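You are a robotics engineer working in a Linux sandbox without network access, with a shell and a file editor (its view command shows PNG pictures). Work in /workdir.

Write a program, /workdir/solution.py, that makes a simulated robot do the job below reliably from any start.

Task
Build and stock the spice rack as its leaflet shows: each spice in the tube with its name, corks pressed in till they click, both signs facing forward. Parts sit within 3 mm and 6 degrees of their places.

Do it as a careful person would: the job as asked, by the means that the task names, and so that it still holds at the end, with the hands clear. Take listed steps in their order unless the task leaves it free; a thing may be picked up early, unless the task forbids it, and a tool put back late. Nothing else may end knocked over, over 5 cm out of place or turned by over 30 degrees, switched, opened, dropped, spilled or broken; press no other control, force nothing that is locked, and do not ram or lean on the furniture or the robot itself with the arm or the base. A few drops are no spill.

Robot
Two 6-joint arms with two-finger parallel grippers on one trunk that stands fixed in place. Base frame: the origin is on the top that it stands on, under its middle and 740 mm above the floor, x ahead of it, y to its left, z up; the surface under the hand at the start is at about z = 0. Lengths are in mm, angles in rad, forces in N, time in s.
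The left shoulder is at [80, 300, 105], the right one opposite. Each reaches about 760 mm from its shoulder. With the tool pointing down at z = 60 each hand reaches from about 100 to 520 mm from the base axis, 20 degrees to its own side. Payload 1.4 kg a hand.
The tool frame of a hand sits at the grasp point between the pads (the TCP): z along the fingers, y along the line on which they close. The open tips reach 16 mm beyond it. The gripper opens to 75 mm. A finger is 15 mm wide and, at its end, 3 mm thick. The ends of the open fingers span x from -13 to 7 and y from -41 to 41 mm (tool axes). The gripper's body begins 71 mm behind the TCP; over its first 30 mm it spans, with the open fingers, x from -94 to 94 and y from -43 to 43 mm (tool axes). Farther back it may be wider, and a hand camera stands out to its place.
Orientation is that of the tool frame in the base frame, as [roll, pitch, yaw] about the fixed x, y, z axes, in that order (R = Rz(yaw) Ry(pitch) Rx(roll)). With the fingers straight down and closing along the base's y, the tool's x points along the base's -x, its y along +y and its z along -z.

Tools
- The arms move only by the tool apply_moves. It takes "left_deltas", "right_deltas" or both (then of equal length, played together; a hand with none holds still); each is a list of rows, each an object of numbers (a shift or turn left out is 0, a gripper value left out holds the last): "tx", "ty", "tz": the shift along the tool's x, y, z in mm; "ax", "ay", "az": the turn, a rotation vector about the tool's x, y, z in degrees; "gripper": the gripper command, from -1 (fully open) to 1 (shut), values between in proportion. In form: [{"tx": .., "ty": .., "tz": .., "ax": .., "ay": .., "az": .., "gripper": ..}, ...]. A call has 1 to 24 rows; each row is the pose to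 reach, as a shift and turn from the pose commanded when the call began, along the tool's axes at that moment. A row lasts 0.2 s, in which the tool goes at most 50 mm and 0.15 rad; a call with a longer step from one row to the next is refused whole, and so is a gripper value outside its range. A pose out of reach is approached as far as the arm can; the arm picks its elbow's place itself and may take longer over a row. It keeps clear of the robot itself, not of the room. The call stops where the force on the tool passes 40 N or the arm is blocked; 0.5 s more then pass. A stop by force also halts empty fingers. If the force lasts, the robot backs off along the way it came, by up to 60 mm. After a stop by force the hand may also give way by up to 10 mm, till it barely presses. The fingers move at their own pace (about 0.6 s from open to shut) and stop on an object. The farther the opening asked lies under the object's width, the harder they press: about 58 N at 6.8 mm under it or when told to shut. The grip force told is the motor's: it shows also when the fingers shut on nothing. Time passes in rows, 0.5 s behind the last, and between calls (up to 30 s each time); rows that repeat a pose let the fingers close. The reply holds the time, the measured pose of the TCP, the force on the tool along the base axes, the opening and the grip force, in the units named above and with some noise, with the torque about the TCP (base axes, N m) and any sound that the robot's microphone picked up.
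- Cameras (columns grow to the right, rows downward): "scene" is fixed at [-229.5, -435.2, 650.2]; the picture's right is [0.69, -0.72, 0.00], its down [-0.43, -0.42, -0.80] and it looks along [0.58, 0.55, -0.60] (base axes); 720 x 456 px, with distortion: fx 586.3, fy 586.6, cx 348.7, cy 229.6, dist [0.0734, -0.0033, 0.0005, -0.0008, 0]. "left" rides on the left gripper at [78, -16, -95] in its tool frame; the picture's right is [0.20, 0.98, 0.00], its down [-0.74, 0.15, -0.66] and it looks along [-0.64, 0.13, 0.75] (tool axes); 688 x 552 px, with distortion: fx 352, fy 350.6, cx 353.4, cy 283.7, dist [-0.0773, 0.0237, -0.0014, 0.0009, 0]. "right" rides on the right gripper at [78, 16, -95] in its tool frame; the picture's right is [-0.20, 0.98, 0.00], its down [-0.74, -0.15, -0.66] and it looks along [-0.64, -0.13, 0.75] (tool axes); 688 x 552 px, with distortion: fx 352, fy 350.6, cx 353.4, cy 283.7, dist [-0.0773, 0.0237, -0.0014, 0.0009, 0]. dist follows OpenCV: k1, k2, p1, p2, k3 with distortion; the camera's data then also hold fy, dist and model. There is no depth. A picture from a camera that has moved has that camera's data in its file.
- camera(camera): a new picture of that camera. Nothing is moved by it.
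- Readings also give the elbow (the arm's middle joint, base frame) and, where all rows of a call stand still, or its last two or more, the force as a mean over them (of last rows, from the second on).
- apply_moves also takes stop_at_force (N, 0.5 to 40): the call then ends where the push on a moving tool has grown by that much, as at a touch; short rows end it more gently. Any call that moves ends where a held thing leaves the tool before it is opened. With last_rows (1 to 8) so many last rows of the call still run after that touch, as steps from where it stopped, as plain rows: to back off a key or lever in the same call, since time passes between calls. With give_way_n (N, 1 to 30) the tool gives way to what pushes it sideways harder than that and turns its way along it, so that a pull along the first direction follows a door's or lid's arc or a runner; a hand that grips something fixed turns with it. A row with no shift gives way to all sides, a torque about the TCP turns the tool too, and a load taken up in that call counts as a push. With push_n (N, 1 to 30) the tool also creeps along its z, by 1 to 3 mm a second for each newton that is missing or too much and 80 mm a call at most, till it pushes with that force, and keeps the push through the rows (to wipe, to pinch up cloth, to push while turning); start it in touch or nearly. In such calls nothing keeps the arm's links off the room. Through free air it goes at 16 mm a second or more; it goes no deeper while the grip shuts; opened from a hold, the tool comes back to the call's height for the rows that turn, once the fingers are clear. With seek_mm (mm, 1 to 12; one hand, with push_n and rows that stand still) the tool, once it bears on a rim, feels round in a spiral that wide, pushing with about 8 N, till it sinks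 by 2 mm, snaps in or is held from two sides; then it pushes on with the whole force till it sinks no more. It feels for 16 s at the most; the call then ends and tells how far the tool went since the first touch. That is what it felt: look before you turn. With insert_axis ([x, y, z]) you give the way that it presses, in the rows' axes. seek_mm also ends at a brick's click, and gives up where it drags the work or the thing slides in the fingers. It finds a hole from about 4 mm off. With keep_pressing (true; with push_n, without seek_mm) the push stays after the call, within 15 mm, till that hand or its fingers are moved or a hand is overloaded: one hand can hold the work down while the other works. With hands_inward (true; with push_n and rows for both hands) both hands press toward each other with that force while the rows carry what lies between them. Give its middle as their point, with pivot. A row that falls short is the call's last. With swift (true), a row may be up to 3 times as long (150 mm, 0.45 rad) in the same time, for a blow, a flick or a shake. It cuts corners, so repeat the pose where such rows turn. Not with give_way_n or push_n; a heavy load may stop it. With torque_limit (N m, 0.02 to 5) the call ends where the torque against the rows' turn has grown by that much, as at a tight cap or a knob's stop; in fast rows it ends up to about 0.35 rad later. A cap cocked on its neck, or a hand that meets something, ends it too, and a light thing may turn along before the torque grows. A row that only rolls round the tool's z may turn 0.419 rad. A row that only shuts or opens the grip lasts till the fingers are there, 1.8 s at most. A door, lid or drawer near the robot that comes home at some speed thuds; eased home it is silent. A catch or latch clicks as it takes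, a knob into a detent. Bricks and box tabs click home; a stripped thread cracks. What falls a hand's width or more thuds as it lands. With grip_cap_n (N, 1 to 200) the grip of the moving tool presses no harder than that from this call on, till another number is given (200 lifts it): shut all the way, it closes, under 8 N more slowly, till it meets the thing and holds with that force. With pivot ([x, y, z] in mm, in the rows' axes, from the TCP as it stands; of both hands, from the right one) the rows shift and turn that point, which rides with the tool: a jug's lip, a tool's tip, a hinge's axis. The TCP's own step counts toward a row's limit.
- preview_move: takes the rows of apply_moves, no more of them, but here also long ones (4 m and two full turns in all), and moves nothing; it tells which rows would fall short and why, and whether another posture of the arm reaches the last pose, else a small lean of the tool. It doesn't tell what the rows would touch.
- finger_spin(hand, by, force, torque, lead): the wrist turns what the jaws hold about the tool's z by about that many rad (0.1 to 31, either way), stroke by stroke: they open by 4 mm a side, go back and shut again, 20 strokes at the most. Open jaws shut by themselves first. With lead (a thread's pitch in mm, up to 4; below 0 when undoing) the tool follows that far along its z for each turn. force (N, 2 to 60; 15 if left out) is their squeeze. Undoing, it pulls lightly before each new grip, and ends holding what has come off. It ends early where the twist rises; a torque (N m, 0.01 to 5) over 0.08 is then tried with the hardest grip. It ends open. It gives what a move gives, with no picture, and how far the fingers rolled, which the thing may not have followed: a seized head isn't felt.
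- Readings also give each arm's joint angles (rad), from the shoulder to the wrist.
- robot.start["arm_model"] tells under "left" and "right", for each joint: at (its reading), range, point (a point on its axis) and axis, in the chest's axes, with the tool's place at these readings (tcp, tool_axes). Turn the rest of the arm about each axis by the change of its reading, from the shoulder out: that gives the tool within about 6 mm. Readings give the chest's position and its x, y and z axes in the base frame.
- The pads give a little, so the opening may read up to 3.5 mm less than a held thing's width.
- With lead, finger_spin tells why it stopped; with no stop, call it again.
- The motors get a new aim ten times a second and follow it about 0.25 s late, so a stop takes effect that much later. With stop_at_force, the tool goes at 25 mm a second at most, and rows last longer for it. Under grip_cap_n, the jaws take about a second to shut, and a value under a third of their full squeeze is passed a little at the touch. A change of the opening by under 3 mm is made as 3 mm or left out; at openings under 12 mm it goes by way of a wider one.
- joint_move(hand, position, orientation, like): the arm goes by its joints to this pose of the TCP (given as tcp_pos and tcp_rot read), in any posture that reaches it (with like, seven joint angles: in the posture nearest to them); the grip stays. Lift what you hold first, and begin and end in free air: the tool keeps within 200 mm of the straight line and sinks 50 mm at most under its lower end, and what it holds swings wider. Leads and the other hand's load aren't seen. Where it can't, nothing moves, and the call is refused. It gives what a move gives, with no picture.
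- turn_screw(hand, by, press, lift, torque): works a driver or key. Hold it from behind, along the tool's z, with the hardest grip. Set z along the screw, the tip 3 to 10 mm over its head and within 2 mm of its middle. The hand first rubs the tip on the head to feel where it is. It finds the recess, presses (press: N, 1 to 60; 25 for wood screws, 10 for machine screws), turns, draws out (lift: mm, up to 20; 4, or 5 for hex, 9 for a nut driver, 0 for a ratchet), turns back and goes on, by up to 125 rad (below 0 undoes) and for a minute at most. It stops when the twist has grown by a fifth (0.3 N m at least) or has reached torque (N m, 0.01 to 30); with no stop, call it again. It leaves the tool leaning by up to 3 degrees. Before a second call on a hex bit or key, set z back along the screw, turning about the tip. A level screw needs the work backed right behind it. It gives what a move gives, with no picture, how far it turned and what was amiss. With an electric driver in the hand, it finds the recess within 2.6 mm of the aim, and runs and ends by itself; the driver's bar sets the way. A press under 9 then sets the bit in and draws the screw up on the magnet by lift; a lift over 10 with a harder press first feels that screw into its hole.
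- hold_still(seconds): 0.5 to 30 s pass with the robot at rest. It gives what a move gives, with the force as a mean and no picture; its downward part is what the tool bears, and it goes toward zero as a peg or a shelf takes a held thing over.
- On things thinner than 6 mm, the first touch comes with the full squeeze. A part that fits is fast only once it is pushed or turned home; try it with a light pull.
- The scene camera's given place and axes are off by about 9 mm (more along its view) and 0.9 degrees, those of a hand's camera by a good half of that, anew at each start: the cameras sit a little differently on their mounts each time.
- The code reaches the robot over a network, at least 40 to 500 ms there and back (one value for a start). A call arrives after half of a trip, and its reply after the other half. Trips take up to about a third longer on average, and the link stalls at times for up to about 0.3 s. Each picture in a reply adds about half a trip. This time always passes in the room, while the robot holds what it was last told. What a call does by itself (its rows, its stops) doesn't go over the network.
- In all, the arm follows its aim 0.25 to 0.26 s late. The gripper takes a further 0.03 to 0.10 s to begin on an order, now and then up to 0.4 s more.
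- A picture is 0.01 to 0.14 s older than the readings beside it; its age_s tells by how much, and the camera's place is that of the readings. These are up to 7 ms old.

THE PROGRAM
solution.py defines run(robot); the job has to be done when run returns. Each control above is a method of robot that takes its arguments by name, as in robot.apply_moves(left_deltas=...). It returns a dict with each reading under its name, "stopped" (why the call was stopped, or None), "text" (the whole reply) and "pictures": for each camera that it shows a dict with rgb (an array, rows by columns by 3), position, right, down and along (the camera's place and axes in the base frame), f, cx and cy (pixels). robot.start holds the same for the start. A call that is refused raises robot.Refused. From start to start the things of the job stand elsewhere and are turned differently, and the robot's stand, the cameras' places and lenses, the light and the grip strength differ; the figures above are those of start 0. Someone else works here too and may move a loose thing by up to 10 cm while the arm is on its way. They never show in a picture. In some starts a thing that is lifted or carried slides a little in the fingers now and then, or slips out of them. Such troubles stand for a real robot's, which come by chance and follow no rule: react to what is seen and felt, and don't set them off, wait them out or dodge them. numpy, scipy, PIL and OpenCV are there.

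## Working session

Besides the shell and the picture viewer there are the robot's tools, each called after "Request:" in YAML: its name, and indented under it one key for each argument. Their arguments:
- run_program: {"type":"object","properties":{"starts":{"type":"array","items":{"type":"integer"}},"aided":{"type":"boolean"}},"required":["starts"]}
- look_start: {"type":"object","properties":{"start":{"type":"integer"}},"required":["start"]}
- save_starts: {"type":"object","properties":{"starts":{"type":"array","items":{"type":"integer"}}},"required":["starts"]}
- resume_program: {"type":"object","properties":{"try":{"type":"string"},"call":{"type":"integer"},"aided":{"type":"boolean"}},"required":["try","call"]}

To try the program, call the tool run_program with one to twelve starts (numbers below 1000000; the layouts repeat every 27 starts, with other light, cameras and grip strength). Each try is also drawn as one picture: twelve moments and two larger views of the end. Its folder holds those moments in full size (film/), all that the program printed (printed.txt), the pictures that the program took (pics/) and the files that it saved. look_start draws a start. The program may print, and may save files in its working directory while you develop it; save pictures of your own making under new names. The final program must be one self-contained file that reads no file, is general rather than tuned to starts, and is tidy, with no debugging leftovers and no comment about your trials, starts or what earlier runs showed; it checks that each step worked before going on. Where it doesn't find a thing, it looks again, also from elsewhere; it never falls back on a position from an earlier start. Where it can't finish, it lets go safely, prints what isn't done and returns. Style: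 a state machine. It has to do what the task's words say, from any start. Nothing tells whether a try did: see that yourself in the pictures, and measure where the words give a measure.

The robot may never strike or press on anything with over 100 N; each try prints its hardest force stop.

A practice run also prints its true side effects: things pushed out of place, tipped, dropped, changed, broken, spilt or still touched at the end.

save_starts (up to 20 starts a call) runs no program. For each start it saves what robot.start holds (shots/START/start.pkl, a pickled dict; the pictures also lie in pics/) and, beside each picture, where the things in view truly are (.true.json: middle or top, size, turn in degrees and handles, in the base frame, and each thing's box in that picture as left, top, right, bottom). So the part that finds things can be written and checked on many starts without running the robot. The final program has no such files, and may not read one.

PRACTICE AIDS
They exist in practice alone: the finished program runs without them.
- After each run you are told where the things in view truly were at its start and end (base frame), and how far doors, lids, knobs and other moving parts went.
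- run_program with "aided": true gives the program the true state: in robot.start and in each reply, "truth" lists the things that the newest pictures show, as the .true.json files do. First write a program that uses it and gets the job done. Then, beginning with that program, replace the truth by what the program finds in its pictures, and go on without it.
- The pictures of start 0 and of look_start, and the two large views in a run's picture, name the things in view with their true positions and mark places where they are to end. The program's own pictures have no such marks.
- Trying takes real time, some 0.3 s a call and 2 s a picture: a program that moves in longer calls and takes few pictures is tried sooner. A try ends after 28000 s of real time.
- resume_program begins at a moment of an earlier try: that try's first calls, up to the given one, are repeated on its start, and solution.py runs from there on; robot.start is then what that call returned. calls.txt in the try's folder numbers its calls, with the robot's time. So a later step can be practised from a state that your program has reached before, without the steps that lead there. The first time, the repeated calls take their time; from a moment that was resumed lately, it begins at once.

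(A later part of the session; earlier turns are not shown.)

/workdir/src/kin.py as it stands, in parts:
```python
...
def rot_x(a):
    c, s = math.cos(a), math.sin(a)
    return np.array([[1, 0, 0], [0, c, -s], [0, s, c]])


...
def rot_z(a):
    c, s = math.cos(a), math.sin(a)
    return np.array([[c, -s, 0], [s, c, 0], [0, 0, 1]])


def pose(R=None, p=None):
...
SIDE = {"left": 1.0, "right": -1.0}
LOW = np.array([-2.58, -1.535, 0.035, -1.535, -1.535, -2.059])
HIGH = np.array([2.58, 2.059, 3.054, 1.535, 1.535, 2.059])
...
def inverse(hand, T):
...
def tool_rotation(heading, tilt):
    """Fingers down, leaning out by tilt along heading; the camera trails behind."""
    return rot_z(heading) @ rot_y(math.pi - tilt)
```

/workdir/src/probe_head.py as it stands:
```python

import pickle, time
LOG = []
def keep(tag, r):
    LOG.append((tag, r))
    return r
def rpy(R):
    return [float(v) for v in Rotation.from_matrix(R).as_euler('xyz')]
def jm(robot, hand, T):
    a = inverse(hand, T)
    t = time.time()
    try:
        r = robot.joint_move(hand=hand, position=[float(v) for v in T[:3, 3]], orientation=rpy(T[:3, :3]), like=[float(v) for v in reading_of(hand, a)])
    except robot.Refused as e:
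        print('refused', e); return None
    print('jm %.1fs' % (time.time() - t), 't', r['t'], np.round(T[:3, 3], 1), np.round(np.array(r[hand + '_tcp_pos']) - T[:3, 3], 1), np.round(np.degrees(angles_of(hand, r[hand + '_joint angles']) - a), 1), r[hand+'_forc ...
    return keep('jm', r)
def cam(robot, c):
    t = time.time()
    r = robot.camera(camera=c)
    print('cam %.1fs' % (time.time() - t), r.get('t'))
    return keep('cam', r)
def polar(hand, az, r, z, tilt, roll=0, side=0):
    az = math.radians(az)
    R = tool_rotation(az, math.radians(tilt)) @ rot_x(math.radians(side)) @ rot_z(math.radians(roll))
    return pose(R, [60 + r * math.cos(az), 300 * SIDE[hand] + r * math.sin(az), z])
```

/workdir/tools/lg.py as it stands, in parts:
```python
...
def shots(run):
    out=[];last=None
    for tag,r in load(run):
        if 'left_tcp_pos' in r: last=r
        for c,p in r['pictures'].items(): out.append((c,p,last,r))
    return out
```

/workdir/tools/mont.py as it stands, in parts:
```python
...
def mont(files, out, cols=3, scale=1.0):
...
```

View /workdir/view/a.png

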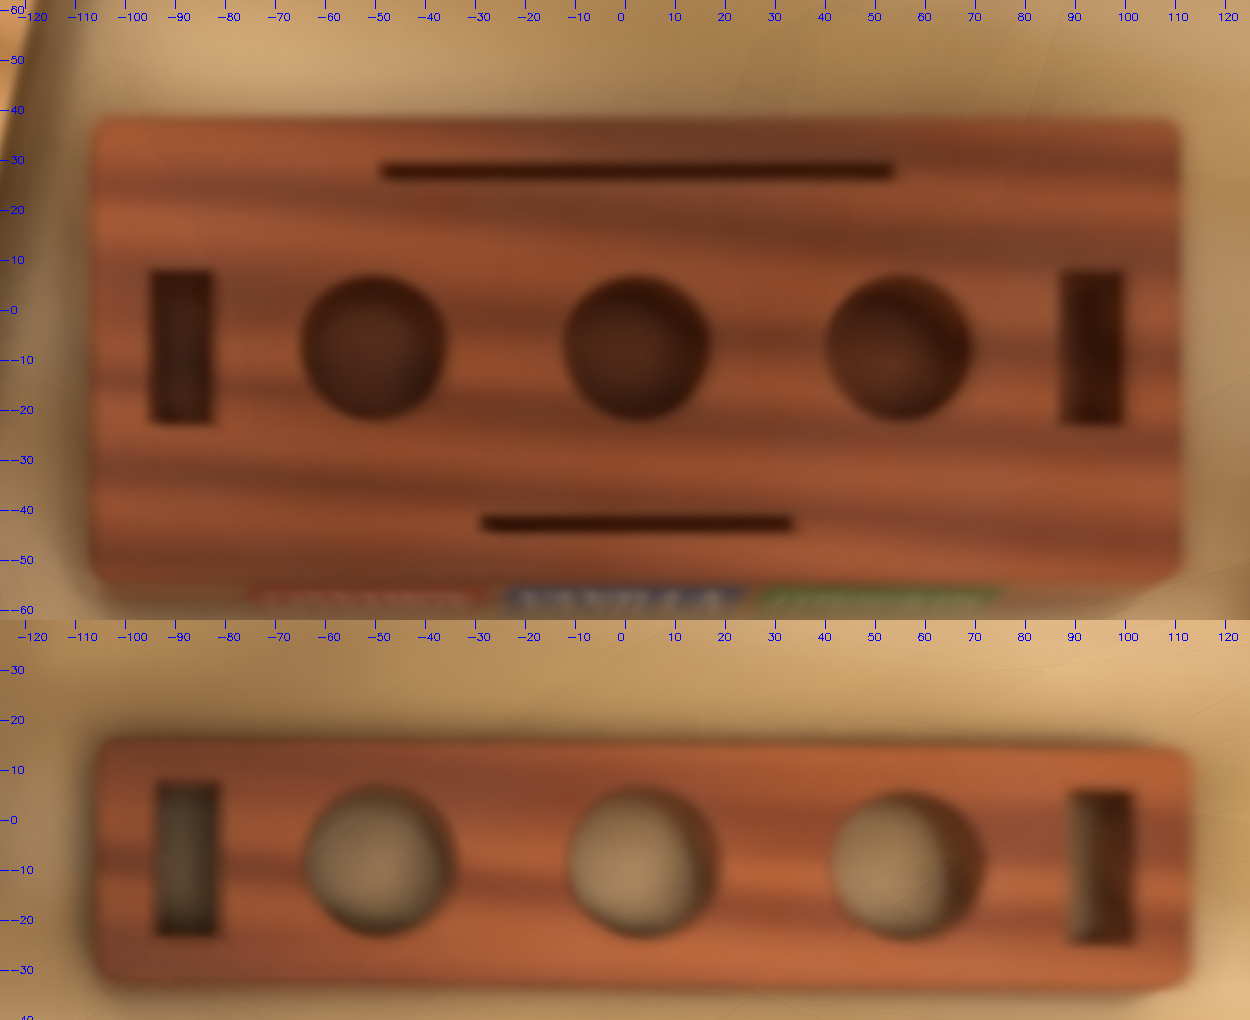

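```bash
cd /workdir; python3 - <<'EOF'
import sys,warnings; warnings.simplefilter('ignore'); sys.path.insert(0,'tools')
from align import *
S=shots('005_start13')
R=[s for s in S if s[0]=='right'][1:]
L=[s for s in S if s[0]=='left'][61:69]
mont([Image.fromarray(s[1]['rgb'][::-1,::-1]) for s in R]+[Image.fromarray(L[6][1]['rgb'][::-1,::-1])],'view/a.png',3,0.9)
EOF
```

```text
(no output)
```

View /workdir/view/a.png

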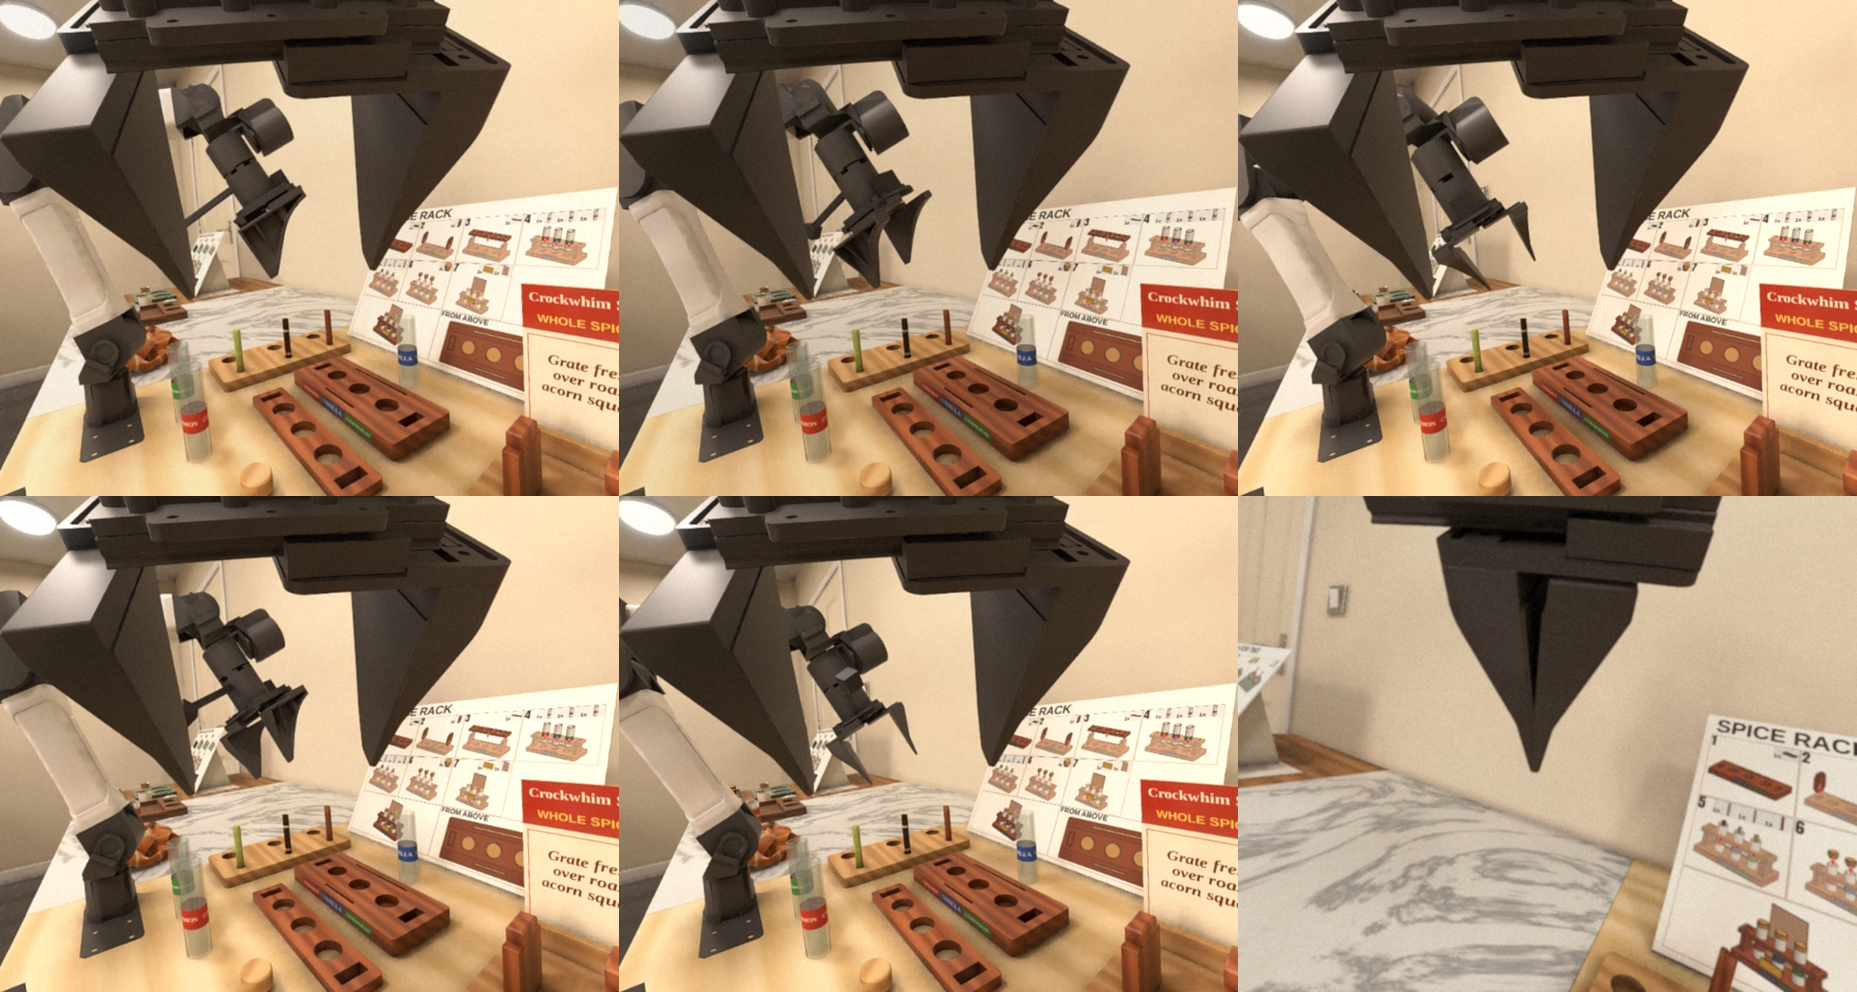

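```bash
cd /workdir; cat > tools/design.py <<'EOF'
from align import *
CAM={'left':pose(np.c_[[.2,.98,0],[-.74,.15,-.66],[-.64,.13,.75]],[78,-16,-95]),'right':pose(np.c_[[-.2,.98,0],[-.74,-.15,-.66],[-.64,-.13,.75]],[78,16,-95])}
def polar(hand, az, r, z, tilt, roll=0, side=0):
    az = math.radians(az)
    R = tool_rotation(az, math.radians(tilt)) @ rot_x(math.radians(side)) @ rot_z(math.radians(roll))
    return pose(R, [60 + r * math.cos(az), 300 * SIDE[hand] + r * math.sin(az), z])
def ok(hand,T,m=0.08):
    a=inverse(hand,T)
    return a is not None and (a>LOW+m).all() and (a<HIGH-m).all() and a[2]>0.6
if __name__=='__main__':
  rng=np.random.default_rng(0)
  for hand,n,yr,azr in [('left',14,(-60,760),(-70,90)),('right',8,(-330,130),(-10,75))]:
    G=np.array([[x,y,25] for x in range(10,640,20) for y in range(yr[0],yr[1],20)],float)
    G=G[(np.hypot(G[:,0]-60,abs(G[:,1])-300)>85)&(np.hypot(G[:,0],G[:,1])>70)]
    W=np.where(G[:,0]>520,.4,1)
    C=[]
    while len(C)<5000:
        p=(5*round(rng.uniform(*azr)/5),10*round(rng.uniform(15,38)),rng.choice([200,210,220,240]),5*round(rng.uniform(1,7)),10*round(rng.uniform(-11,11)),5*round(rng.uniform(-8,8)))
        T=polar(hand,*p)
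        if not ok(hand,T) or T[0,3]>370 or np.hypot(*T[:2,3])<170 or T[1,3]*SIDE[hand]<20: continue
        c=T@CAM[hand];w=T@[-44,0,-166,1]
        if c[2,3]<215 or np.hypot(*c[:2,3])<150 or np.hypot(c[0,3]-60,abs(c[1,3])-300)<110 or np.hypot(*w[:2])<170: continue
        q=(G-c[:3,3])@c[:3,:3];u=q[:,:2]/np.maximum(q[:,2:],1)*352;d=np.linalg.norm(q,axis=1)
        vis=(abs(u[:,0])<320)&(u[:,1]>-260)&(u[:,1]<130)&~((u[:,1]>-40)&(abs(u[:,0])<(u[:,1]+60)*.7))
        C.append((p,vis*np.clip((c[2,3]-25)/d*(330/d),0,.9)))
    Q=np.array([c[1] for c in C]);sel=[]
    val=lambda s:(W*(1-np.exp(-s*1.6))).sum(-1)
    for it in range(n*4):
        if len(sel)==n: sel.pop(0)
        cur=Q[sel].sum(0);sel.append(int(np.argmax(val(cur+Q))))
    cur=Q[sel].sum(0);P=sorted([tuple(int(v) for v in C[i][0]) for i in sel])
    print(hand,P,np.percentile(cur,[0,2,10,50]),G[cur<.3][:,:2].tolist())
EOF
python3 tools/design.py
```

```text
left [(-70, 160, 240, 35, 110, 0), (-55, 240, 200, 30, -110, 25), (-45, 240, 220, 25, -110, 15), (-35, 350, 200, 25, -110, 40), (-25, 320, 210, 25, -110, 35), (-5, 300, 240, 20, -100, 15), (10, 310, 240, 25, -110, 25), (15, 250, 240, 30, -110, 15), (25, 240, 240, 20, -80, 0), (45, 220, 240, 30, -100, 10), (45, 330, 210, 15, 80, 15), (65, 260, 210, 15, -30, 10), (80, 260, 200, 15, 10, 20), (85, 280, 200, 20, -90, 35)] [0.57 1.13 1.75 2.69] []
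right [(0, 210, 220, 20, -90, -10), (0, 240, 200, 15, -90, -5), (0, 240, 200, 15, -90, -5), (10, 210, 200, 15, -110, 5), (30, 230, 220, 30, 90, -25), (40, 330, 220, 25, 110, -35), (60, 230, 200, 20, 100, -25), (60, 270, 220, 35, 110, -35)] [0.   1.36 1.7  2.95] [[10.0, -230.0], [10.0, 110.0]]
```

```bash
cd /workdir; cat > src/p3.py <<'EOF'
SURVEY = {
 'left': [(85, 280, 200, 20, -90, 35), (80, 260, 200, 15, 10, 20), (45, 330, 210, 15, 80, 15), (25, 240, 200, 15, 0, 0), (45, 220, 240, 30, -100, 10), (10, 310, 240, 25, -110, 25), (-5, 300, 210, 15, -40, 15), (-5, 200, 210, 18, 20, -15), (-30, 220, 200, 15, -20, 0), (-25, 320, 210, 25, -110, 35), (-45, 240, 220, 25, -110, 15), (-55, 260, 200, 15, -10, 10), (-40, 340, 200, 20, 40, -15), (-65, 170, 240, 35, 110, 0)],
 'right': [(-5, 240, 200, 15, -90, -5), (5, 300, 210, 15, -30, 15), (10, 210, 200, 15, 20, -15), (35, 220, 200, 15, -10, 0), (30, 230, 220, 30, 90, -25), (40, 330, 220, 25, 110, -35), (60, 270, 220, 35, 110, -35), (55, 260, 200, 15, 10, -10), (45, 340, 200, 20, -40, 15), (65, 170, 240, 35, -110, 0)]}
def tcp(r,h): return pose(Rotation.from_euler('xyz',r[h+'_tcp_rot']).as_matrix(), r[h+'_tcp_pos'])
def row(T0,T):
    D=np.linalg.inv(T0)@T; v=Rotation.from_matrix(D[:3,:3]).as_rotvec(degrees=True)
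    return dict(zip(['tx','ty','tz','ax','ay','az'],map(float,[*D[:3,3],*v])))
def run(robot):
    keep('start', robot.start)
    rows={}
    for h in SIDE:
        T0=tcp(robot.start,h); w=T0[:2,3]-[60,300*SIDE[h]]; az=math.atan2(w[1],w[0]); out=np.array([math.cos(az),math.sin(az),0])
        rows[h+'_deltas']=[row(T0,pose(Rotation.from_rotvec(np.cross(out,[0,0,1])*math.radians(t)).as_matrix()@T0[:3,:3],T0[:3,3]+[0,0,z]-out*b)) for z,t,b in [(20,1,0),(45,6,0),(70,12,8),(95,18,25),(110,22,45)]]
    r=keep('mv',robot.apply_moves(**rows))
    if 'out of reach' in r['text'] or r['stopped']: print(r['text'])
    for h in SIDE: jm(robot,h,polar(h,25*SIDE[h],250,300,65))
    for g in [-1,0,0.8]:
        r=keep('grip',robot.apply_moves(left_deltas=[{'gripper':g}],right_deltas=[{'gripper':g}])); cam(robot,'left'); cam(robot,'right')
    jm(robot,'right',polar('right',-50,220,260,35))
    for i,p in enumerate(SURVEY['left']):
        jm(robot,'left',polar('left',*p)); cam(robot,'left')
        if i in (0,13): cam(robot,'scene')
    jm(robot,'left',polar('left',50,220,260,35)); cam(robot,'scene')
    for p in SURVEY['right']:
        jm(robot,'right',polar('right',*p)); cam(robot,'right')
    pickle.dump(LOG, open('log.pkl', 'wb'))
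EOF
cat src/kin.py src/probe_head.py src/p3.py | sed 's/^    print(.jm.*$//; s/^    print(.cam.*$//' > solution.py; python3 - <<'EOF'
import sys; sys.path.insert(0,'tools')
from design import *
import solution
for h in SIDE:
    for p in solution.SURVEY[h]+[(25*SIDE[h],250,300,65)]:
        T=polar(h,*p); c=T@CAM[h]
        print(h,p,ok(h,T,.04),T[:3,3].round(),c[:3,3].round()) if not ok(h,T,.04) or c[2,3]<215 or T[0,3]>365 else 0
EOF
```

```text
left (10, 310, 240, 25, -110, 25) True [365. 354. 240.] [358. 331. 362.]
```

Request:
run_program:
  starts: [0,1,2,3,6,9,11,13,16,19,21,23]
  aided: true

```text
start 0: the program ran to its end; ended at 64 s after 65 calls; force stops 0; side effects: none; picture: runs/006_start0/film.png
truly, at the start (base frame, mm): rack base middle [405.0, 62.0, 11.0], turned -81.0 degrees; top rail middle [188.0, 114.0, 6.0], turned 159.0 degrees; rack upright middle [339.0, -115.0, 42.0], turned -82.0 degrees; rack upright middle [346.0, -171.0, 42.0], turned -82.0 degrees; red-labelled tube middle [369.0, 361.0, 53.0], turned 61.0 degrees; long cinnamon bark middle [436.0, 243.0, 45.0], turned -89.0 degrees; blue-labelled tube middle [435.0, 303.0, 58.0], turned -89.0 degrees; vanilla pod bundle middle [346.0, 242.0, 47.0], turned -89.0 degrees; green-labelled tube middle [124.0, 221.0, 53.0], turned -127.0 degrees; lemongrass stalk middle [256.0, 241.0, 47.0], turned -89.0 degrees; header sign middle [416.0, -133.0, 90.0], turned -82.0 degrees; price sign middle [276.0, -152.0, 23.0], turned -82.0 degrees; cork stopper middle [218.0, -3.0, 13.0], turned -83.0 degrees; cork stopper middle [133.0, -118.0, 13.0], turned -126.0 degrees; cork stopper middle [144.0, -56.0, 13.0], turned -90.0 degrees; iron bridge middle [410.0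, -315.0, 27.0], turned -90.0 degrees
truly, at the end (base frame, mm): rack base middle [405.0, 62.0, 11.0], turned -81.0 degrees; top rail middle [188.0, 114.0, 6.0], turned 159.0 degrees; rack upright middle [339.0, -115.0, 42.0], turned -82.0 degrees; rack upright middle [346.0, -171.0, 42.0], turned -82.0 degrees; red-labelled tube middle [369.0, 361.0, 53.0], turned 61.0 degrees; blue-labelled tube middle [435.0, 303.0, 58.0], turned -89.0 degrees; vanilla pod bundle middle [346.0, 242.0, 47.0], turned -89.0 degrees; green-labelled tube middle [124.0, 221.0, 53.0], turned -127.0 degrees; lemongrass stalk middle [256.0, 241.0, 47.0], turned -89.0 degrees; price sign middle [276.0, -152.0, 23.0], turned -82.0 degrees; cork stopper middle [218.0, -3.0, 13.0], turned -83.0 degrees; cork stopper middle [133.0, -118.0, 13.0], turned -126.0 degrees; cork stopper middle [144.0, -56.0, 13.0], turned -90.0 degrees; napkin middle [128.0, 517.0, 17.0], its own corners [[145.0, 559.0, 1.0], [205.0, 531.0, 13.0], [173.0, 482.0, 10.0], [17.0, 543.0, 1.0]], 30% lying open; copper hopper middle [292.0, -275.0, 23.0], turned -90.0 degrees; card stand middle [347.0, -142.0, 20.0], turned -82.0 degrees

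start 1: the program ran to its end; ended at 68 s after 65 calls; force stops 0; side effects: none; picture: runs/006_start1/film.png
truly, at the start (base frame, mm): rack base middle [396.0, 180.0, 11.0], turned -78.0 degrees; top rail middle [166.0, 106.0, 6.0], turned 170.0 degrees; rack upright middle [360.0, -10.0, 42.0], turned -78.0 degrees; rack upright middle [372.0, -65.0, 42.0], turned -78.0 degrees; red-labelled tube middle [137.0, 399.0, 53.0], turned -97.0 degrees; long cinnamon bark middle [427.0, 349.0, 45.0], turned -90.0 degrees; blue-labelled tube middle [381.0, 463.0, 53.0], turned 5.0 degrees; vanilla pod bundle middle [337.0, 349.0, 47.0], turned -90.0 degrees; lemongrass stalk middle [247.0, 349.0, 47.0], turned -90.0 degrees; header sign middle [438.0, -22.0, 90.0], turned -78.0 degrees; price sign middle [301.0, -52.0, 23.0], turned -78.0 degrees; cork stopper middle [180.0, -38.0, 13.0], turned -60.0 degrees; cork stopper middle [231.0, -95.0, 13.0], turned 14.0 degrees; cork stopper middle [148.0, -173.0, 13.0], turned 99.0 degrees; burr spindle middle [465.0, -250.0, 64.0], turned -90.0 degrees; iron bridge middle [410.0, -215.0, 27.0], turned -90.0 degrees
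truly, at the end (base frame, mm): rack base middle [396.0, 180.0, 11.0], turned -78.0 degrees; top rail middle [166.0, 106.0, 6.0], turned 170.0 degrees; rack upright middle [360.0, -10.0, 42.0], turned -78.0 degrees; rack upright middle [372.0, -65.0, 42.0], turned -78.0 degrees; red-labelled tube middle [137.0, 399.0, 53.0], turned -97.0 degrees; blue-labelled tube middle [381.0, 463.0, 53.0], turned 5.0 degrees; vanilla pod bundle middle [337.0, 349.0, 47.0], turned -90.0 degrees; green-labelled tube middle [293.0, 203.0, 53.0], turned 147.0 degrees; lemongrass stalk middle [247.0, 349.0, 47.0], turned -90.0 degrees; header sign middle [438.0, -22.0, 90.0], turned -78.0 degrees; price sign middle [301.0, -52.0, 23.0], turned -78.0 degrees; cork stopper middle [180.0, -38.0, 13.0], turned -60.0 degrees; cork stopper middle [231.0, -95.0, 13.0], turned 14.0 degrees; cork stopper middle [148.0, -173.0, 13.0], turned 99.0 degrees; copper hopper middle [292.0, -175.0, 23.0], turned -90.0 degrees; filling stand middle [337.0, 380.0, 9.0], turned -90.0 degrees

start 2: the program ran to its end; ended at 45 s after 65 calls; force stops 0; side effects: none; picture: runs/006_start2/film.png
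truly, at the start (base frame, mm): rack base middle [398.0, 189.0, 11.0], turned -75.0 degrees; top rail middle [238.0, 64.0, 6.0], turned -95.0 degrees; rack upright middle [374.0, 1.0, 42.0], turned -87.0 degrees; rack upright middle [377.0, -55.0, 42.0], turned -87.0 degrees; red-labelled tube middle [261.0, 277.0, 53.0], turned -27.0 degrees; long cinnamon bark middle [427.0, 349.0, 45.0], turned -90.0 degrees; blue-labelled tube middle [458.0, 455.0, 53.0], turned -74.0 degrees; vanilla pod bundle middle [337.0, 349.0, 47.0], turned -90.0 degrees; green-labelled tube middle [167.0, 316.0, 53.0], turned 1.0 degrees; lemongrass stalk middle [247.0, 349.0, 47.0], turned -90.0 degrees; header sign middle [450.0, -24.0, 90.0], turned -87.0 degrees; price sign middle [309.0, -30.0, 23.0], turned -87.0 degrees; cork stopper middle [139.0, -160.0, 13.0], turned 161.0 degrees; cork stopper middle [357.0, -184.0, 13.0], turned 97.0 degrees; cork stopper middle [120.0, 145.0, 13.0], turned 175.0 degrees; burr spindle middle [465.0, -250.0, 64.0], turned -90.0 degrees
truly, at the end (base frame, mm): rack base middle [398.0, 189.0, 11.0], turned -75.0 degrees; top rail middle [238.0, 64.0, 6.0], turned -95.0 degrees; rack upright middle [374.0, 1.0, 42.0], turned -87.0 degrees; rack upright middle [377.0, -55.0, 42.0], turned -87.0 degrees; red-labelled tube middle [261.0, 277.0, 53.0], turned -27.0 degrees; long cinnamon bark middle [427.0, 349.0, 45.0], turned -90.0 degrees; blue-labelled tube middle [458.0, 455.0, 53.0], turned -74.0 degrees; vanilla pod bundle middle [337.0, 349.0, 47.0], turned -90.0 degrees; green-labelled tube middle [167.0, 316.0, 53.0], turned 1.0 degrees; lemongrass stalk middle [247.0, 349.0, 47.0], turned -90.0 degrees; header sign middle [450.0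, -24.0, 90.0], turned -87.0 degrees; price sign middle [309.0, -30.0, 23.0], turned -87.0 degrees; cork stopper middle [139.0, -160.0, 13.0], turned 161.0 degrees; cork stopper middle [357.0, -184.0, 13.0], turned 97.0 degrees; cork stopper middle [120.0, 145.0, 13.0], turned 175.0 degrees; copper hopper middle [292.0, -175.0, 23.0], turned -90.0 degrees

start 3: the program ran to its end; ended at 47 s after 65 calls; force stops 0; side effects: none; picture: runs/006_start3/film.png
truly, at the start (base frame, mm): rack base middle [383.0, 358.0, 11.0], turned -99.0 degrees; top rail middle [227.0, 361.0, 6.0], turned -90.0 degrees; rack upright middle [377.0, 193.0, 42.0], turned -90.0 degrees; rack upright middle [377.0, 137.0, 42.0], turned -90.0 degrees; red-labelled tube middle [307.0, 669.0, 53.0], turned -18.0 degrees; long cinnamon bark middle [427.0, 549.0, 45.0], turned -90.0 degrees; blue-labelled tube middle [122.0, 507.0, 53.0], turned -133.0 degrees; green-labelled tube middle [178.0, 535.0, 53.0], turned -1.0 degrees; header sign middle [451.0, 165.0, 90.0], turned -90.0 degrees; price sign middle [310.0, 165.0, 23.0], turned -90.0 degrees; cork stopper middle [236.0, 202.0, 13.0], turned 108.0 degrees; cork stopper middle [218.0, 83.0, 13.0], turned -20.0 degrees; cork stopper middle [521.0, 125.0, 13.0], turned 24.0 degrees; steel crank middle [367.0, -381.0, 9.0], turned -90.0 degrees; walnut mill box middle [402.0, -210.0, 67.0], turned -90.0 degrees; card stand middle [382.0, 165.0, 20.0], turned -90.0 degrees
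truly, at the end (base frame, mm): rack base middle [383.0, 358.0, 11.0], turned -99.0 degrees; top rail middle [227.0, 361.0, 6.0], turned -90.0 degrees; rack upright middle [377.0, 193.0, 42.0], turned -90.0 degrees; rack upright middle [377.0, 137.0, 42.0], turned -90.0 degrees; red-labelled tube middle [307.0, 669.0, 53.0], turned -18.0 degrees; long cinnamon bark middle [427.0, 549.0, 45.0], turned -90.0 degrees; blue-labelled tube middle [122.0, 507.0, 53.0], turned -133.0 degrees; vanilla pod bundle middle [337.0, 549.0, 47.0], turned -90.0 degrees; green-labelled tube middle [178.0, 535.0, 53.0], turned -1.0 degrees; lemongrass stalk middle [247.0, 549.0, 47.0], turned -90.0 degrees; header sign middle [451.0, 165.0, 90.0], turned -90.0 degrees; price sign middle [310.0, 165.0, 23.0], turned -90.0 degrees; cork stopper middle [236.0, 202.0, 13.0], turned 108.0 degrees; cork stopper middle [218.0, 83.0, 13.0], turned -20.0 degrees; cork stopper middle [521.0, 125.0, 13.0], turned 24.0 degrees; catch drawer middle [265.0, -75.0, 20.0], turned -90.0 degrees

start 6: the program ran to its end; ended at 54 s after 65 calls; force stops 0; side effects: none; picture: runs/006_start6/film.png
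truly, at the start (base frame, mm): rack base middle [376.0, 388.0, 11.0], turned -107.0 degrees; top rail middle [203.0, 378.0, 6.0], turned -55.0 degrees; rack upright middle [375.0, 204.0, 42.0], turned -91.0 degrees; rack upright middle [374.0, 148.0, 42.0], turned -91.0 degrees; red-labelled tube middle [92.0, 531.0, 53.0], turned 87.0 degrees; long cinnamon bark middle [409.0, 561.0, 45.0], turned -93.0 degrees; blue-labelled tube middle [338.0, 670.0, 53.0], turned -169.0 degrees; vanilla pod bundle middle [319.0, 566.0, 47.0], turned -93.0 degrees; green-labelled tube middle [78.0, 459.0, 53.0], turned -144.0 degrees; lemongrass stalk middle [229.0, 571.0, 47.0], turned -93.0 degrees; header sign middle [448.0, 174.0, 90.0], turned -91.0 degrees; cork stopper middle [234.0, 122.0, 13.0], turned 118.0 degrees; cork stopper middle [122.0, 93.0, 13.0], turned -150.0 degrees; cork stopper middle [102.0, 172.0, 13.0], turned 105.0 degrees; steel crank middle [367.0, -381.0, 9.0], turned -90.0 degrees; card stand middle [379.0, 176.0, 20.0], turned -91.0 degrees
truly, at the end (base frame, mm): rack base middle [376.0, 388.0, 11.0], turned -107.0 degrees; top rail middle [203.0, 378.0, 6.0], turned -55.0 degrees; rack upright middle [375.0, 204.0, 42.0], turned -91.0 degrees; rack upright middle [374.0, 148.0, 42.0], turned -91.0 degrees; red-labelled tube middle [92.0, 531.0, 53.0], turned 87.0 degrees; long cinnamon bark middle [409.0, 561.0, 45.0], turned -93.0 degrees; blue-labelled tube middle [338.0, 670.0, 53.0], turned -169.0 degrees; vanilla pod bundle middle [319.0, 566.0, 47.0], turned -93.0 degrees; green-labelled tube middle [78.0, 459.0, 53.0], turned -144.0 degrees; lemongrass stalk middle [229.0, 571.0, 47.0], turned -93.0 degrees; header sign middle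 [448.0, 174.0, 90.0], turned -91.0 degrees; price sign middle [307.0, 177.0, 23.0], turned -91.0 degrees; cork stopper middle [234.0, 122.0, 13.0], turned 118.0 degrees; cork stopper middle [122.0, 93.0, 13.0], turned -150.0 degrees; cork stopper middle [102.0, 172.0, 13.0], turned 105.0 degrees; catch drawer middle [265.0, -75.0, 20.0], turned -90.0 degrees

start 9: the program ran to its end; ended at 55 s after 65 calls; force stops 0; side effects: none; picture: runs/006_start9/film.png
truly, at the start (base frame, mm): rack base middle [369.0, 267.0, 11.0], turned -110.0 degrees; top rail middle [172.0, 273.0, 6.0], turned 76.0 degrees; rack upright middle [377.0, 93.0, 42.0], turned -90.0 degrees; rack upright middle [377.0, 37.0, 42.0], turned -90.0 degrees; red-labelled tube middle [141.0, 440.0, 53.0], turned 54.0 degrees; long cinnamon bark middle [427.0, 449.0, 45.0], turned -90.0 degrees; blue-labelled tube middle [150.0, 555.0, 53.0], turned 76.0 degrees; vanilla pod bundle middle [337.0, 449.0, 47.0], turned -90.0 degrees; green-labelled tube middle [519.0, 503.0, 53.0], turned 178.0 degrees; lemongrass stalk middle [247.0, 449.0, 47.0], turned -90.0 degrees; header sign middle [451.0, 65.0, 90.0], turned -90.0 degrees; price sign middle [310.0, 65.0, 23.0], turned -90.0 degrees; cork stopper middle [160.0, -84.0, 13.0], turned -132.0 degrees; cork stopper middle [181.0, 51.0, 13.0], turned -75.0 degrees; cork stopper middle [249.0, -9.0, 13.0], turned 178.0 degrees; walnut mill box middle [402.0, -310.0, 67.0], turned -90.0 degrees
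truly, at the end (base frame, mm): rack base middle [369.0, 267.0, 11.0], turned -110.0 degrees; top rail middle [172.0, 273.0, 6.0], turned 76.0 degrees; rack upright middle [377.0, 93.0, 42.0], turned -90.0 degrees; rack upright middle [377.0, 37.0, 42.0], turned -90.0 degrees; red-labelled tube middle [141.0, 440.0, 53.0], turned 54.0 degrees; long cinnamon bark middle [427.0, 449.0, 45.0], turned -90.0 degrees; blue-labelled tube middle [150.0, 555.0, 53.0], turned 76.0 degrees; vanilla pod bundle middle [337.0, 449.0, 47.0], turned -90.0 degrees; green-labelled tube middle [519.0, 503.0, 53.0], turned 178.0 degrees; lemongrass stalk middle [247.0, 449.0, 47.0], turned -90.0 degrees; header sign middle [451.0, 65.0, 90.0], turned -90.0 degrees; price sign middle [310.0, 65.0, 23.0], turned -90.0 degrees; cork stopper middle [160.0, -84.0, 13.0], turned -132.0 degrees; cork stopper middle [181.0, 51.0, 13.0], turned -75.0 degrees; cork stopper middle [249.0, -9.0, 13.0], turned 178.0 degrees; catch drawer middle [265.0, -175.0, 20.0], turned -90.0 degrees

start 11: the program ran to its end; ended at 61 s after 65 calls; force stops 0; side effects: none; picture: runs/006_start11/film.png
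truly, at the start (base frame, mm): rack base middle [415.0, 267.0, 11.0], turned -94.0 degrees; top rail middle [287.0, 293.0, 6.0], turned -88.0 degrees; rack upright middle [361.0, 93.0, 42.0], turned -89.0 degrees; rack upright middle [362.0, 37.0, 42.0], turned -89.0 degrees; red-labelled tube middle [503.0, 556.0, 53.0], turned -6.0 degrees; long cinnamon bark middle [427.0, 449.0, 45.0], turned -90.0 degrees; vanilla pod bundle middle [337.0, 449.0, 47.0], turned -90.0 degrees; green-labelled tube middle [221.0, 364.0, 53.0], turned 92.0 degrees; lemongrass stalk middle [247.0, 449.0, 47.0], turned -90.0 degrees; header sign middle [435.0, 67.0, 90.0], turned -89.0 degrees; price sign middle [294.0, 64.0, 23.0], turned -89.0 degrees; cork stopper middle [222.0, 28.0, 13.0], turned -83.0 degrees; cork stopper middle [110.0, -22.0, 13.0], turned -31.0 degrees; cork stopper middle [206.0, 209.0, 13.0], turned 18.0 degrees; walnut mill box middle [402.0, -310.0, 67.0], turned -90.0 degrees; napkin middle [128.0, 717.0, 17.0], its own corners [[145.0, 759.0, 1.0], [205.0, 731.0, 13.0], [173.0, 682.0, 10.0], [17.0, 743.0, 1.0]], 30% lying open
truly, at the end (base frame, mm): rack base middle [415.0, 267.0, 11.0], turned -94.0 degrees; top rail middle [287.0, 293.0, 6.0], turned -88.0 degrees; rack upright middle [361.0, 93.0, 42.0], turned -89.0 degrees; rack upright middle [362.0, 37.0, 42.0], turned -89.0 degrees; red-labelled tube middle [503.0, 556.0, 53.0], turned -6.0 degrees; long cinnamon bark middle [427.0, 449.0, 45.0], turned -90.0 degrees; blue-labelled tube middle [109.0, 491.0, 53.0], turned -167.0 degrees; vanilla pod bundle middle [337.0, 449.0, 47.0], turned -90.0 degrees; green-labelled tube middle [221.0, 364.0, 53.0], turned 92.0 degrees; lemongrass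 stalk middle [247.0, 449.0, 47.0], turned -90.0 degrees; header sign middle [435.0, 67.0, 90.0], turned -89.0 degrees; price sign middle [294.0, 64.0, 23.0], turned -89.0 degrees; cork stopper middle [222.0, 28.0, 13.0], turned -83.0 degrees; cork stopper middle [110.0, -22.0, 13.0], turned -31.0 degrees; cork stopper middle [206.0, 209.0, 13.0], turned 18.0 degrees; catch drawer middle [265.0, -175.0, 20.0], turned -90.0 degrees

start 13: the program ran to its end; ended at 46 s after 65 calls; force stops 0; side effects: none; picture: runs/006_start13/film.png
truly, at the start (base frame, mm): rack base middle [353.0, 95.0, 11.0], turned -93.0 degrees; top rail middle [254.0, 84.0, 6.0], turned -93.0 degrees; rack upright middle [338.0, -113.0, 42.0], turned -86.0 degrees; rack upright middle [342.0, -169.0, 42.0], turned -86.0 degrees; red-labelled tube middle [144.0, 130.0, 53.0], turned 102.0 degrees; long cinnamon bark middle [430.0, 265.0, 45.0], turned -92.0 degrees; blue-labelled tube middle [439.0, 84.0, 53.0], turned -100.0 degrees; vanilla pod bundle middle [340.0, 268.0, 47.0], turned -92.0 degrees; green-labelled tube middle [149.0, 216.0, 53.0], turned -38.0 degrees; lemongrass stalk middle [250.0, 272.0, 47.0], turned -92.0 degrees; header sign middle [413.0, -136.0, 90.0], turned -86.0 degrees; price sign middle [273.0, -146.0, 23.0], turned -86.0 degrees; cork stopper middle [149.0, -151.0, 13.0], turned 142.0 degrees; cork stopper middle [168.0, -53.0, 13.0], turned 17.0 degrees; cork stopper middle [175.0, 39.0, 13.0], turned 43.0 degrees; iron bridge middle [410.0, -315.0, 27.0], turned -90.0 degrees
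truly, at the end (base frame, mm): rack base middle [353.0, 95.0, 11.0], turned -93.0 degrees; top rail middle [254.0, 84.0, 6.0], turned -93.0 degrees; rack upright middle [338.0, -113.0, 42.0], turned -86.0 degrees; rack upright middle [342.0, -169.0, 42.0], turned -86.0 degrees; red-labelled tube middle [144.0, 130.0, 53.0], turned 102.0 degrees; long cinnamon bark middle [430.0, 265.0, 45.0], turned -92.0 degrees; blue-labelled tube middle [439.0, 84.0, 53.0], turned -100.0 degrees; vanilla pod bundle middle [340.0, 268.0, 47.0], turned -92.0 degrees; green-labelled tube middle [149.0, 216.0, 53.0], turned -38.0 degrees; lemongrass stalk middle [250.0, 272.0, 47.0], turned -92.0 degrees; header sign middle [413.0, -136.0, 90.0], turned -86.0 degrees; price sign middle [273.0, -146.0, 23.0], turned -86.0 degrees; cork stopper middle [149.0, -151.0, 13.0], turned 142.0 degrees; cork stopper middle [168.0, -53.0, 13.0], turned 17.0 degrees; cork stopper middle [175.0, 39.0, 13.0], turned 43.0 degrees; napkin middle [128.0, 517.0, 17.0], its own corners [[145.0, 559.0, 1.0], [205.0, 531.0, 13.0], [173.0, 482.0, 10.0], [17.0, 543.0, 1.0]], 30% lying open

start 16: the program ran to its end; ended at 47 s after 65 calls; force stops 0; side effects: none; picture: runs/006_start16/film.png
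truly, at the start (base frame, mm): rack base middle [358.0, 416.0, 11.0], turned -93.0 degrees; top rail middle [130.0, 438.0, 6.0], turned 170.0 degrees; rack upright middle [327.0, 187.0, 42.0], turned -90.0 degrees; red-labelled tube middle [214.0, 709.0, 53.0], turned -53.0 degrees; long cinnamon bark middle [377.0, 599.0, 45.0], turned -90.0 degrees; blue-labelled tube middle [120.0, 609.0, 53.0], turned 42.0 degrees; vanilla pod bundle middle [287.0, 599.0, 47.0], turned -90.0 degrees; green-labelled tube middle [125.0, 673.0, 53.0], turned -178.0 degrees; lemongrass stalk middle [197.0, 599.0, 47.0], turned -90.0 degrees; header sign middle [401.0, 215.0, 90.0], turned -90.0 degrees; price sign middle [260.0, 215.0, 23.0], turned -90.0 degrees; cork stopper middle [174.0, 213.0, 13.0], turned 47.0 degrees; cork stopper middle [116.0, 100.0, 13.0], turned 14.0 degrees; cork stopper middle [132.0, 349.0, 13.0], turned 50.0 degrees; ring burr middle [397.0, -295.0, 10.0], turned -55.0 degrees; steel crank middle [317.0, -331.0, 9.0], turned -90.0 degrees
truly, at the end (base frame, mm): rack base middle [358.0, 416.0, 11.0], turned -93.0 degrees; top rail middle [130.0, 438.0, 6.0], turned 170.0 degrees; rack upright middle [327.0, 243.0, 42.0], turned -90.0 degrees; rack upright middle [327.0, 187.0, 42.0], turned -90.0 degrees; red-labelled tube middle [214.0, 709.0, 53.0], turned -53.0 degrees; long cinnamon bark middle [377.0, 599.0, 45.0], turned -90.0 degrees; blue-labelled tube middle [120.0, 609.0, 53.0], turned 42.0 degrees; vanilla pod bundle middle [287.0, 599.0, 47.0], turned -90.0 degrees; green-labelled tube middle [125.0, 673.0, 53.0], turned -178.0 degrees; lemongrass stalk middle [197.0, 599.0, 47.0], turned -90.0 degrees; price sign middle [260.0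, 215.0, 23.0], turned -90.0 degrees; cork stopper middle [174.0, 213.0, 13.0], turned 47.0 degrees; cork stopper middle [116.0, 100.0, 13.0], turned 14.0 degrees; cork stopper middle [132.0, 349.0, 13.0], turned 50.0 degrees; catch drawer middle [215.0, -25.0, 20.0], turned -90.0 degrees; walnut mill box middle [352.0, -160.0, 67.0], turned -90.0 degrees

start 19: the program ran to its end; ended at 57 s after 65 calls; force stops 0; side effects: none; picture: runs/006_start19/film.png
truly, at the start (base frame, mm): rack base middle [387.0, 83.0, 11.0], turned 82.0 degrees; top rail middle [256.0, 76.0, 6.0], turned -87.0 degrees; rack upright middle [326.0, -95.0, 42.0], turned -96.0 degrees; rack upright middle [320.0, -151.0, 42.0], turned -96.0 degrees; red-labelled tube middle [351.0, 353.0, 53.0], turned -7.0 degrees; long cinnamon bark middle [427.0, 249.0, 45.0], turned -90.0 degrees; blue-labelled tube middle [118.0, 130.0, 53.0], turned 66.0 degrees; vanilla pod bundle middle [337.0, 249.0, 47.0], turned -90.0 degrees; green-labelled tube middle [179.0, 68.0, 53.0], turned 142.0 degrees; lemongrass stalk middle [247.0, 249.0, 47.0], turned -90.0 degrees; header sign middle [396.0, -131.0, 90.0], turned -96.0 degrees; price sign middle [256.0, -116.0, 23.0], turned -96.0 degrees; cork stopper middle [119.0, 56.0, 13.0], turned -20.0 degrees; cork stopper middle [152.0, -69.0, 13.0], turned -133.0 degrees; cork stopper middle [20.0, -95.0, 13.0], turned -89.0 degrees; iron bridge middle [410.0, -315.0, 27.0], turned -90.0 degrees
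truly, at the end (base frame, mm): rack base middle [387.0, 83.0, 11.0], turned 82.0 degrees; top rail middle [256.0, 76.0, 6.0], turned -87.0 degrees; rack upright middle [326.0, -95.0, 42.0], turned -96.0 degrees; rack upright middle [320.0, -151.0, 42.0], turned -96.0 degrees; red-labelled tube middle [351.0, 353.0, 53.0], turned -7.0 degrees; long cinnamon bark middle [427.0, 249.0, 45.0], turned -90.0 degrees; blue-labelled tube middle [118.0, 130.0, 53.0], turned 66.0 degrees; vanilla pod bundle middle [337.0, 249.0, 47.0], turned -90.0 degrees; green-labelled tube middle [179.0, 68.0, 53.0], turned 142.0 degrees; lemongrass stalk middle [247.0, 249.0, 47.0], turned -90.0 degrees; header sign middle [396.0, -131.0, 90.0], turned -96.0 degrees; price sign middle [256.0, -116.0, 23.0], turned -96.0 degrees; cork stopper middle [119.0, 56.0, 13.0], turned -20.0 degrees; cork stopper middle [152.0, -69.0, 13.0], turned -133.0 degrees; cork stopper middle [20.0, -95.0, 13.0], turned -89.0 degrees; napkin middle [128.0, 517.0, 17.0], its own corners [[145.0, 559.0, 1.0], [205.0, 531.0, 13.0], [173.0, 482.0, 10.0], [17.0, 543.0, 1.0]], 30% lying open

start 21: the program ran to its end; ended at 51 s after 65 calls; force stops 0; side effects: none; picture: runs/006_start21/film.png
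truly, at the start (base frame, mm): rack base middle [370.0, 64.0, 11.0], turned -101.0 degrees; top rail middle [223.0, 21.0, 6.0], turned -89.0 degrees; rack upright middle [372.0, -114.0, 42.0], turned -92.0 degrees; rack upright middle [370.0, -170.0, 42.0], turned -92.0 degrees; red-labelled tube middle [61.0, 124.0, 53.0], turned 67.0 degrees; long cinnamon bark middle [434.0, 229.0, 45.0], turned -93.0 degrees; blue-labelled tube middle [370.0, 359.0, 53.0], turned 134.0 degrees; vanilla pod bundle middle [344.0, 233.0, 47.0], turned -93.0 degrees; green-labelled tube middle [119.0, 154.0, 53.0], turned -24.0 degrees; lemongrass stalk middle [254.0, 238.0, 47.0], turned -93.0 degrees; header sign middle [445.0, -144.0, 90.0], turned -92.0 degrees; price sign middle [304.0, -139.0, 23.0], turned -92.0 degrees; cork stopper middle [125.0, -153.0, 13.0], turned -126.0 degrees; cork stopper middle [116.0, 0.0, 13.0], turned -74.0 degrees; cork stopper middle [622.0, -121.0, 13.0], turned 11.0 degrees; iron bridge middle [410.0, -315.0, 27.0], turned -90.0 degrees
truly, at the end (base frame, mm): rack base middle [370.0, 64.0, 11.0], turned -101.0 degrees; top rail middle [223.0, 21.0, 6.0], turned -89.0 degrees; rack upright middle [372.0, -114.0, 42.0], turned -92.0 degrees; rack upright middle [370.0, -170.0, 42.0], turned -92.0 degrees; red-labelled tube middle [61.0, 124.0, 53.0], turned 67.0 degrees; long cinnamon bark middle [434.0, 229.0, 45.0], turned -93.0 degrees; blue-labelled tube middle [370.0, 359.0, 53.0], turned 134.0 degrees; vanilla pod bundle middle [344.0, 233.0, 47.0], turned -93.0 degrees; green-labelled tube middle [119.0, 154.0, 53.0], turned -24.0 degrees; lemongrass stalk middle [254.0, 238.0, 47.0], turned -93.0 degrees; header sign middle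 [445.0, -144.0, 90.0], turned -92.0 degrees; price sign middle [304.0, -139.0, 23.0], turned -92.0 degrees; cork stopper middle [125.0, -153.0, 13.0], turned -126.0 degrees; cork stopper middle [116.0, 0.0, 13.0], turned -74.0 degrees; cork stopper middle [622.0, -121.0, 13.0], turned 11.0 degrees; napkin middle [128.0, 517.0, 17.0], its own corners [[145.0, 559.0, 1.0], [205.0, 531.0, 13.0], [173.0, 482.0, 10.0], [17.0, 543.0, 1.0]], 30% lying open

start 23: the program ran to its end; ended at 62 s after 65 calls; force stops 0; side effects: none; picture: runs/006_start23/film.png
truly, at the start (base frame, mm): rack base middle [398.0, 364.0, 11.0], turned -94.0 degrees; top rail middle [156.0, 431.0, 6.0], turned 3.0 degrees; rack upright middle [363.0, 186.0, 42.0], turned -100.0 degrees; rack upright middle [354.0, 131.0, 42.0], turned -100.0 degrees; red-labelled tube middle [112.0, 498.0, 53.0], turned -172.0 degrees; long cinnamon bark middle [427.0, 549.0, 45.0], turned -90.0 degrees; blue-labelled tube middle [390.0, 658.0, 53.0], turned -83.0 degrees; vanilla pod bundle middle [337.0, 549.0, 47.0], turned -90.0 degrees; green-labelled tube middle [139.0, 549.0, 53.0], turned -28.0 degrees; lemongrass stalk middle [247.0, 549.0, 47.0], turned -90.0 degrees; header sign middle [431.0, 146.0, 90.0], turned -100.0 degrees; price sign middle [292.0, 170.0, 23.0], turned -100.0 degrees; cork stopper middle [221.0, 215.0, 13.0], turned 61.0 degrees; cork stopper middle [517.0, 109.0, 13.0], turned -15.0 degrees; cork stopper middle [190.0, 367.0, 13.0], turned -165.0 degrees; steel crank middle [367.0, -381.0, 9.0], turned -90.0 degrees
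truly, at the end (base frame, mm): rack base middle [398.0, 364.0, 11.0], turned -94.0 degrees; top rail middle [156.0, 431.0, 6.0], turned 3.0 degrees; rack upright middle [363.0, 186.0, 42.0], turned -100.0 degrees; rack upright middle [354.0, 131.0, 42.0], turned -100.0 degrees; red-labelled tube middle [112.0, 498.0, 53.0], turned -172.0 degrees; long cinnamon bark middle [427.0, 549.0, 45.0], turned -90.0 degrees; blue-labelled tube middle [390.0, 658.0, 53.0], turned -83.0 degrees; vanilla pod bundle middle [337.0, 549.0, 47.0], turned -90.0 degrees; green-labelled tube middle [139.0, 549.0, 53.0], turned -28.0 degrees; lemongrass stalk middle [247.0, 549.0, 47.0], turned -90.0 degrees; header sign middle [431.0, 146.0, 90.0], turned -100.0 degrees; price sign middle [292.0, 170.0, 23.0], turned -100.0 degrees; cork stopper middle [221.0, 215.0, 13.0], turned 61.0 degrees; cork stopper middle [517.0, 109.0, 13.0], turned -15.0 degrees; cork stopper middle [190.0, 367.0, 13.0], turned -165.0 degrees; catch drawer middle [265.0, -75.0, 20.0], turned -90.0 degrees
```

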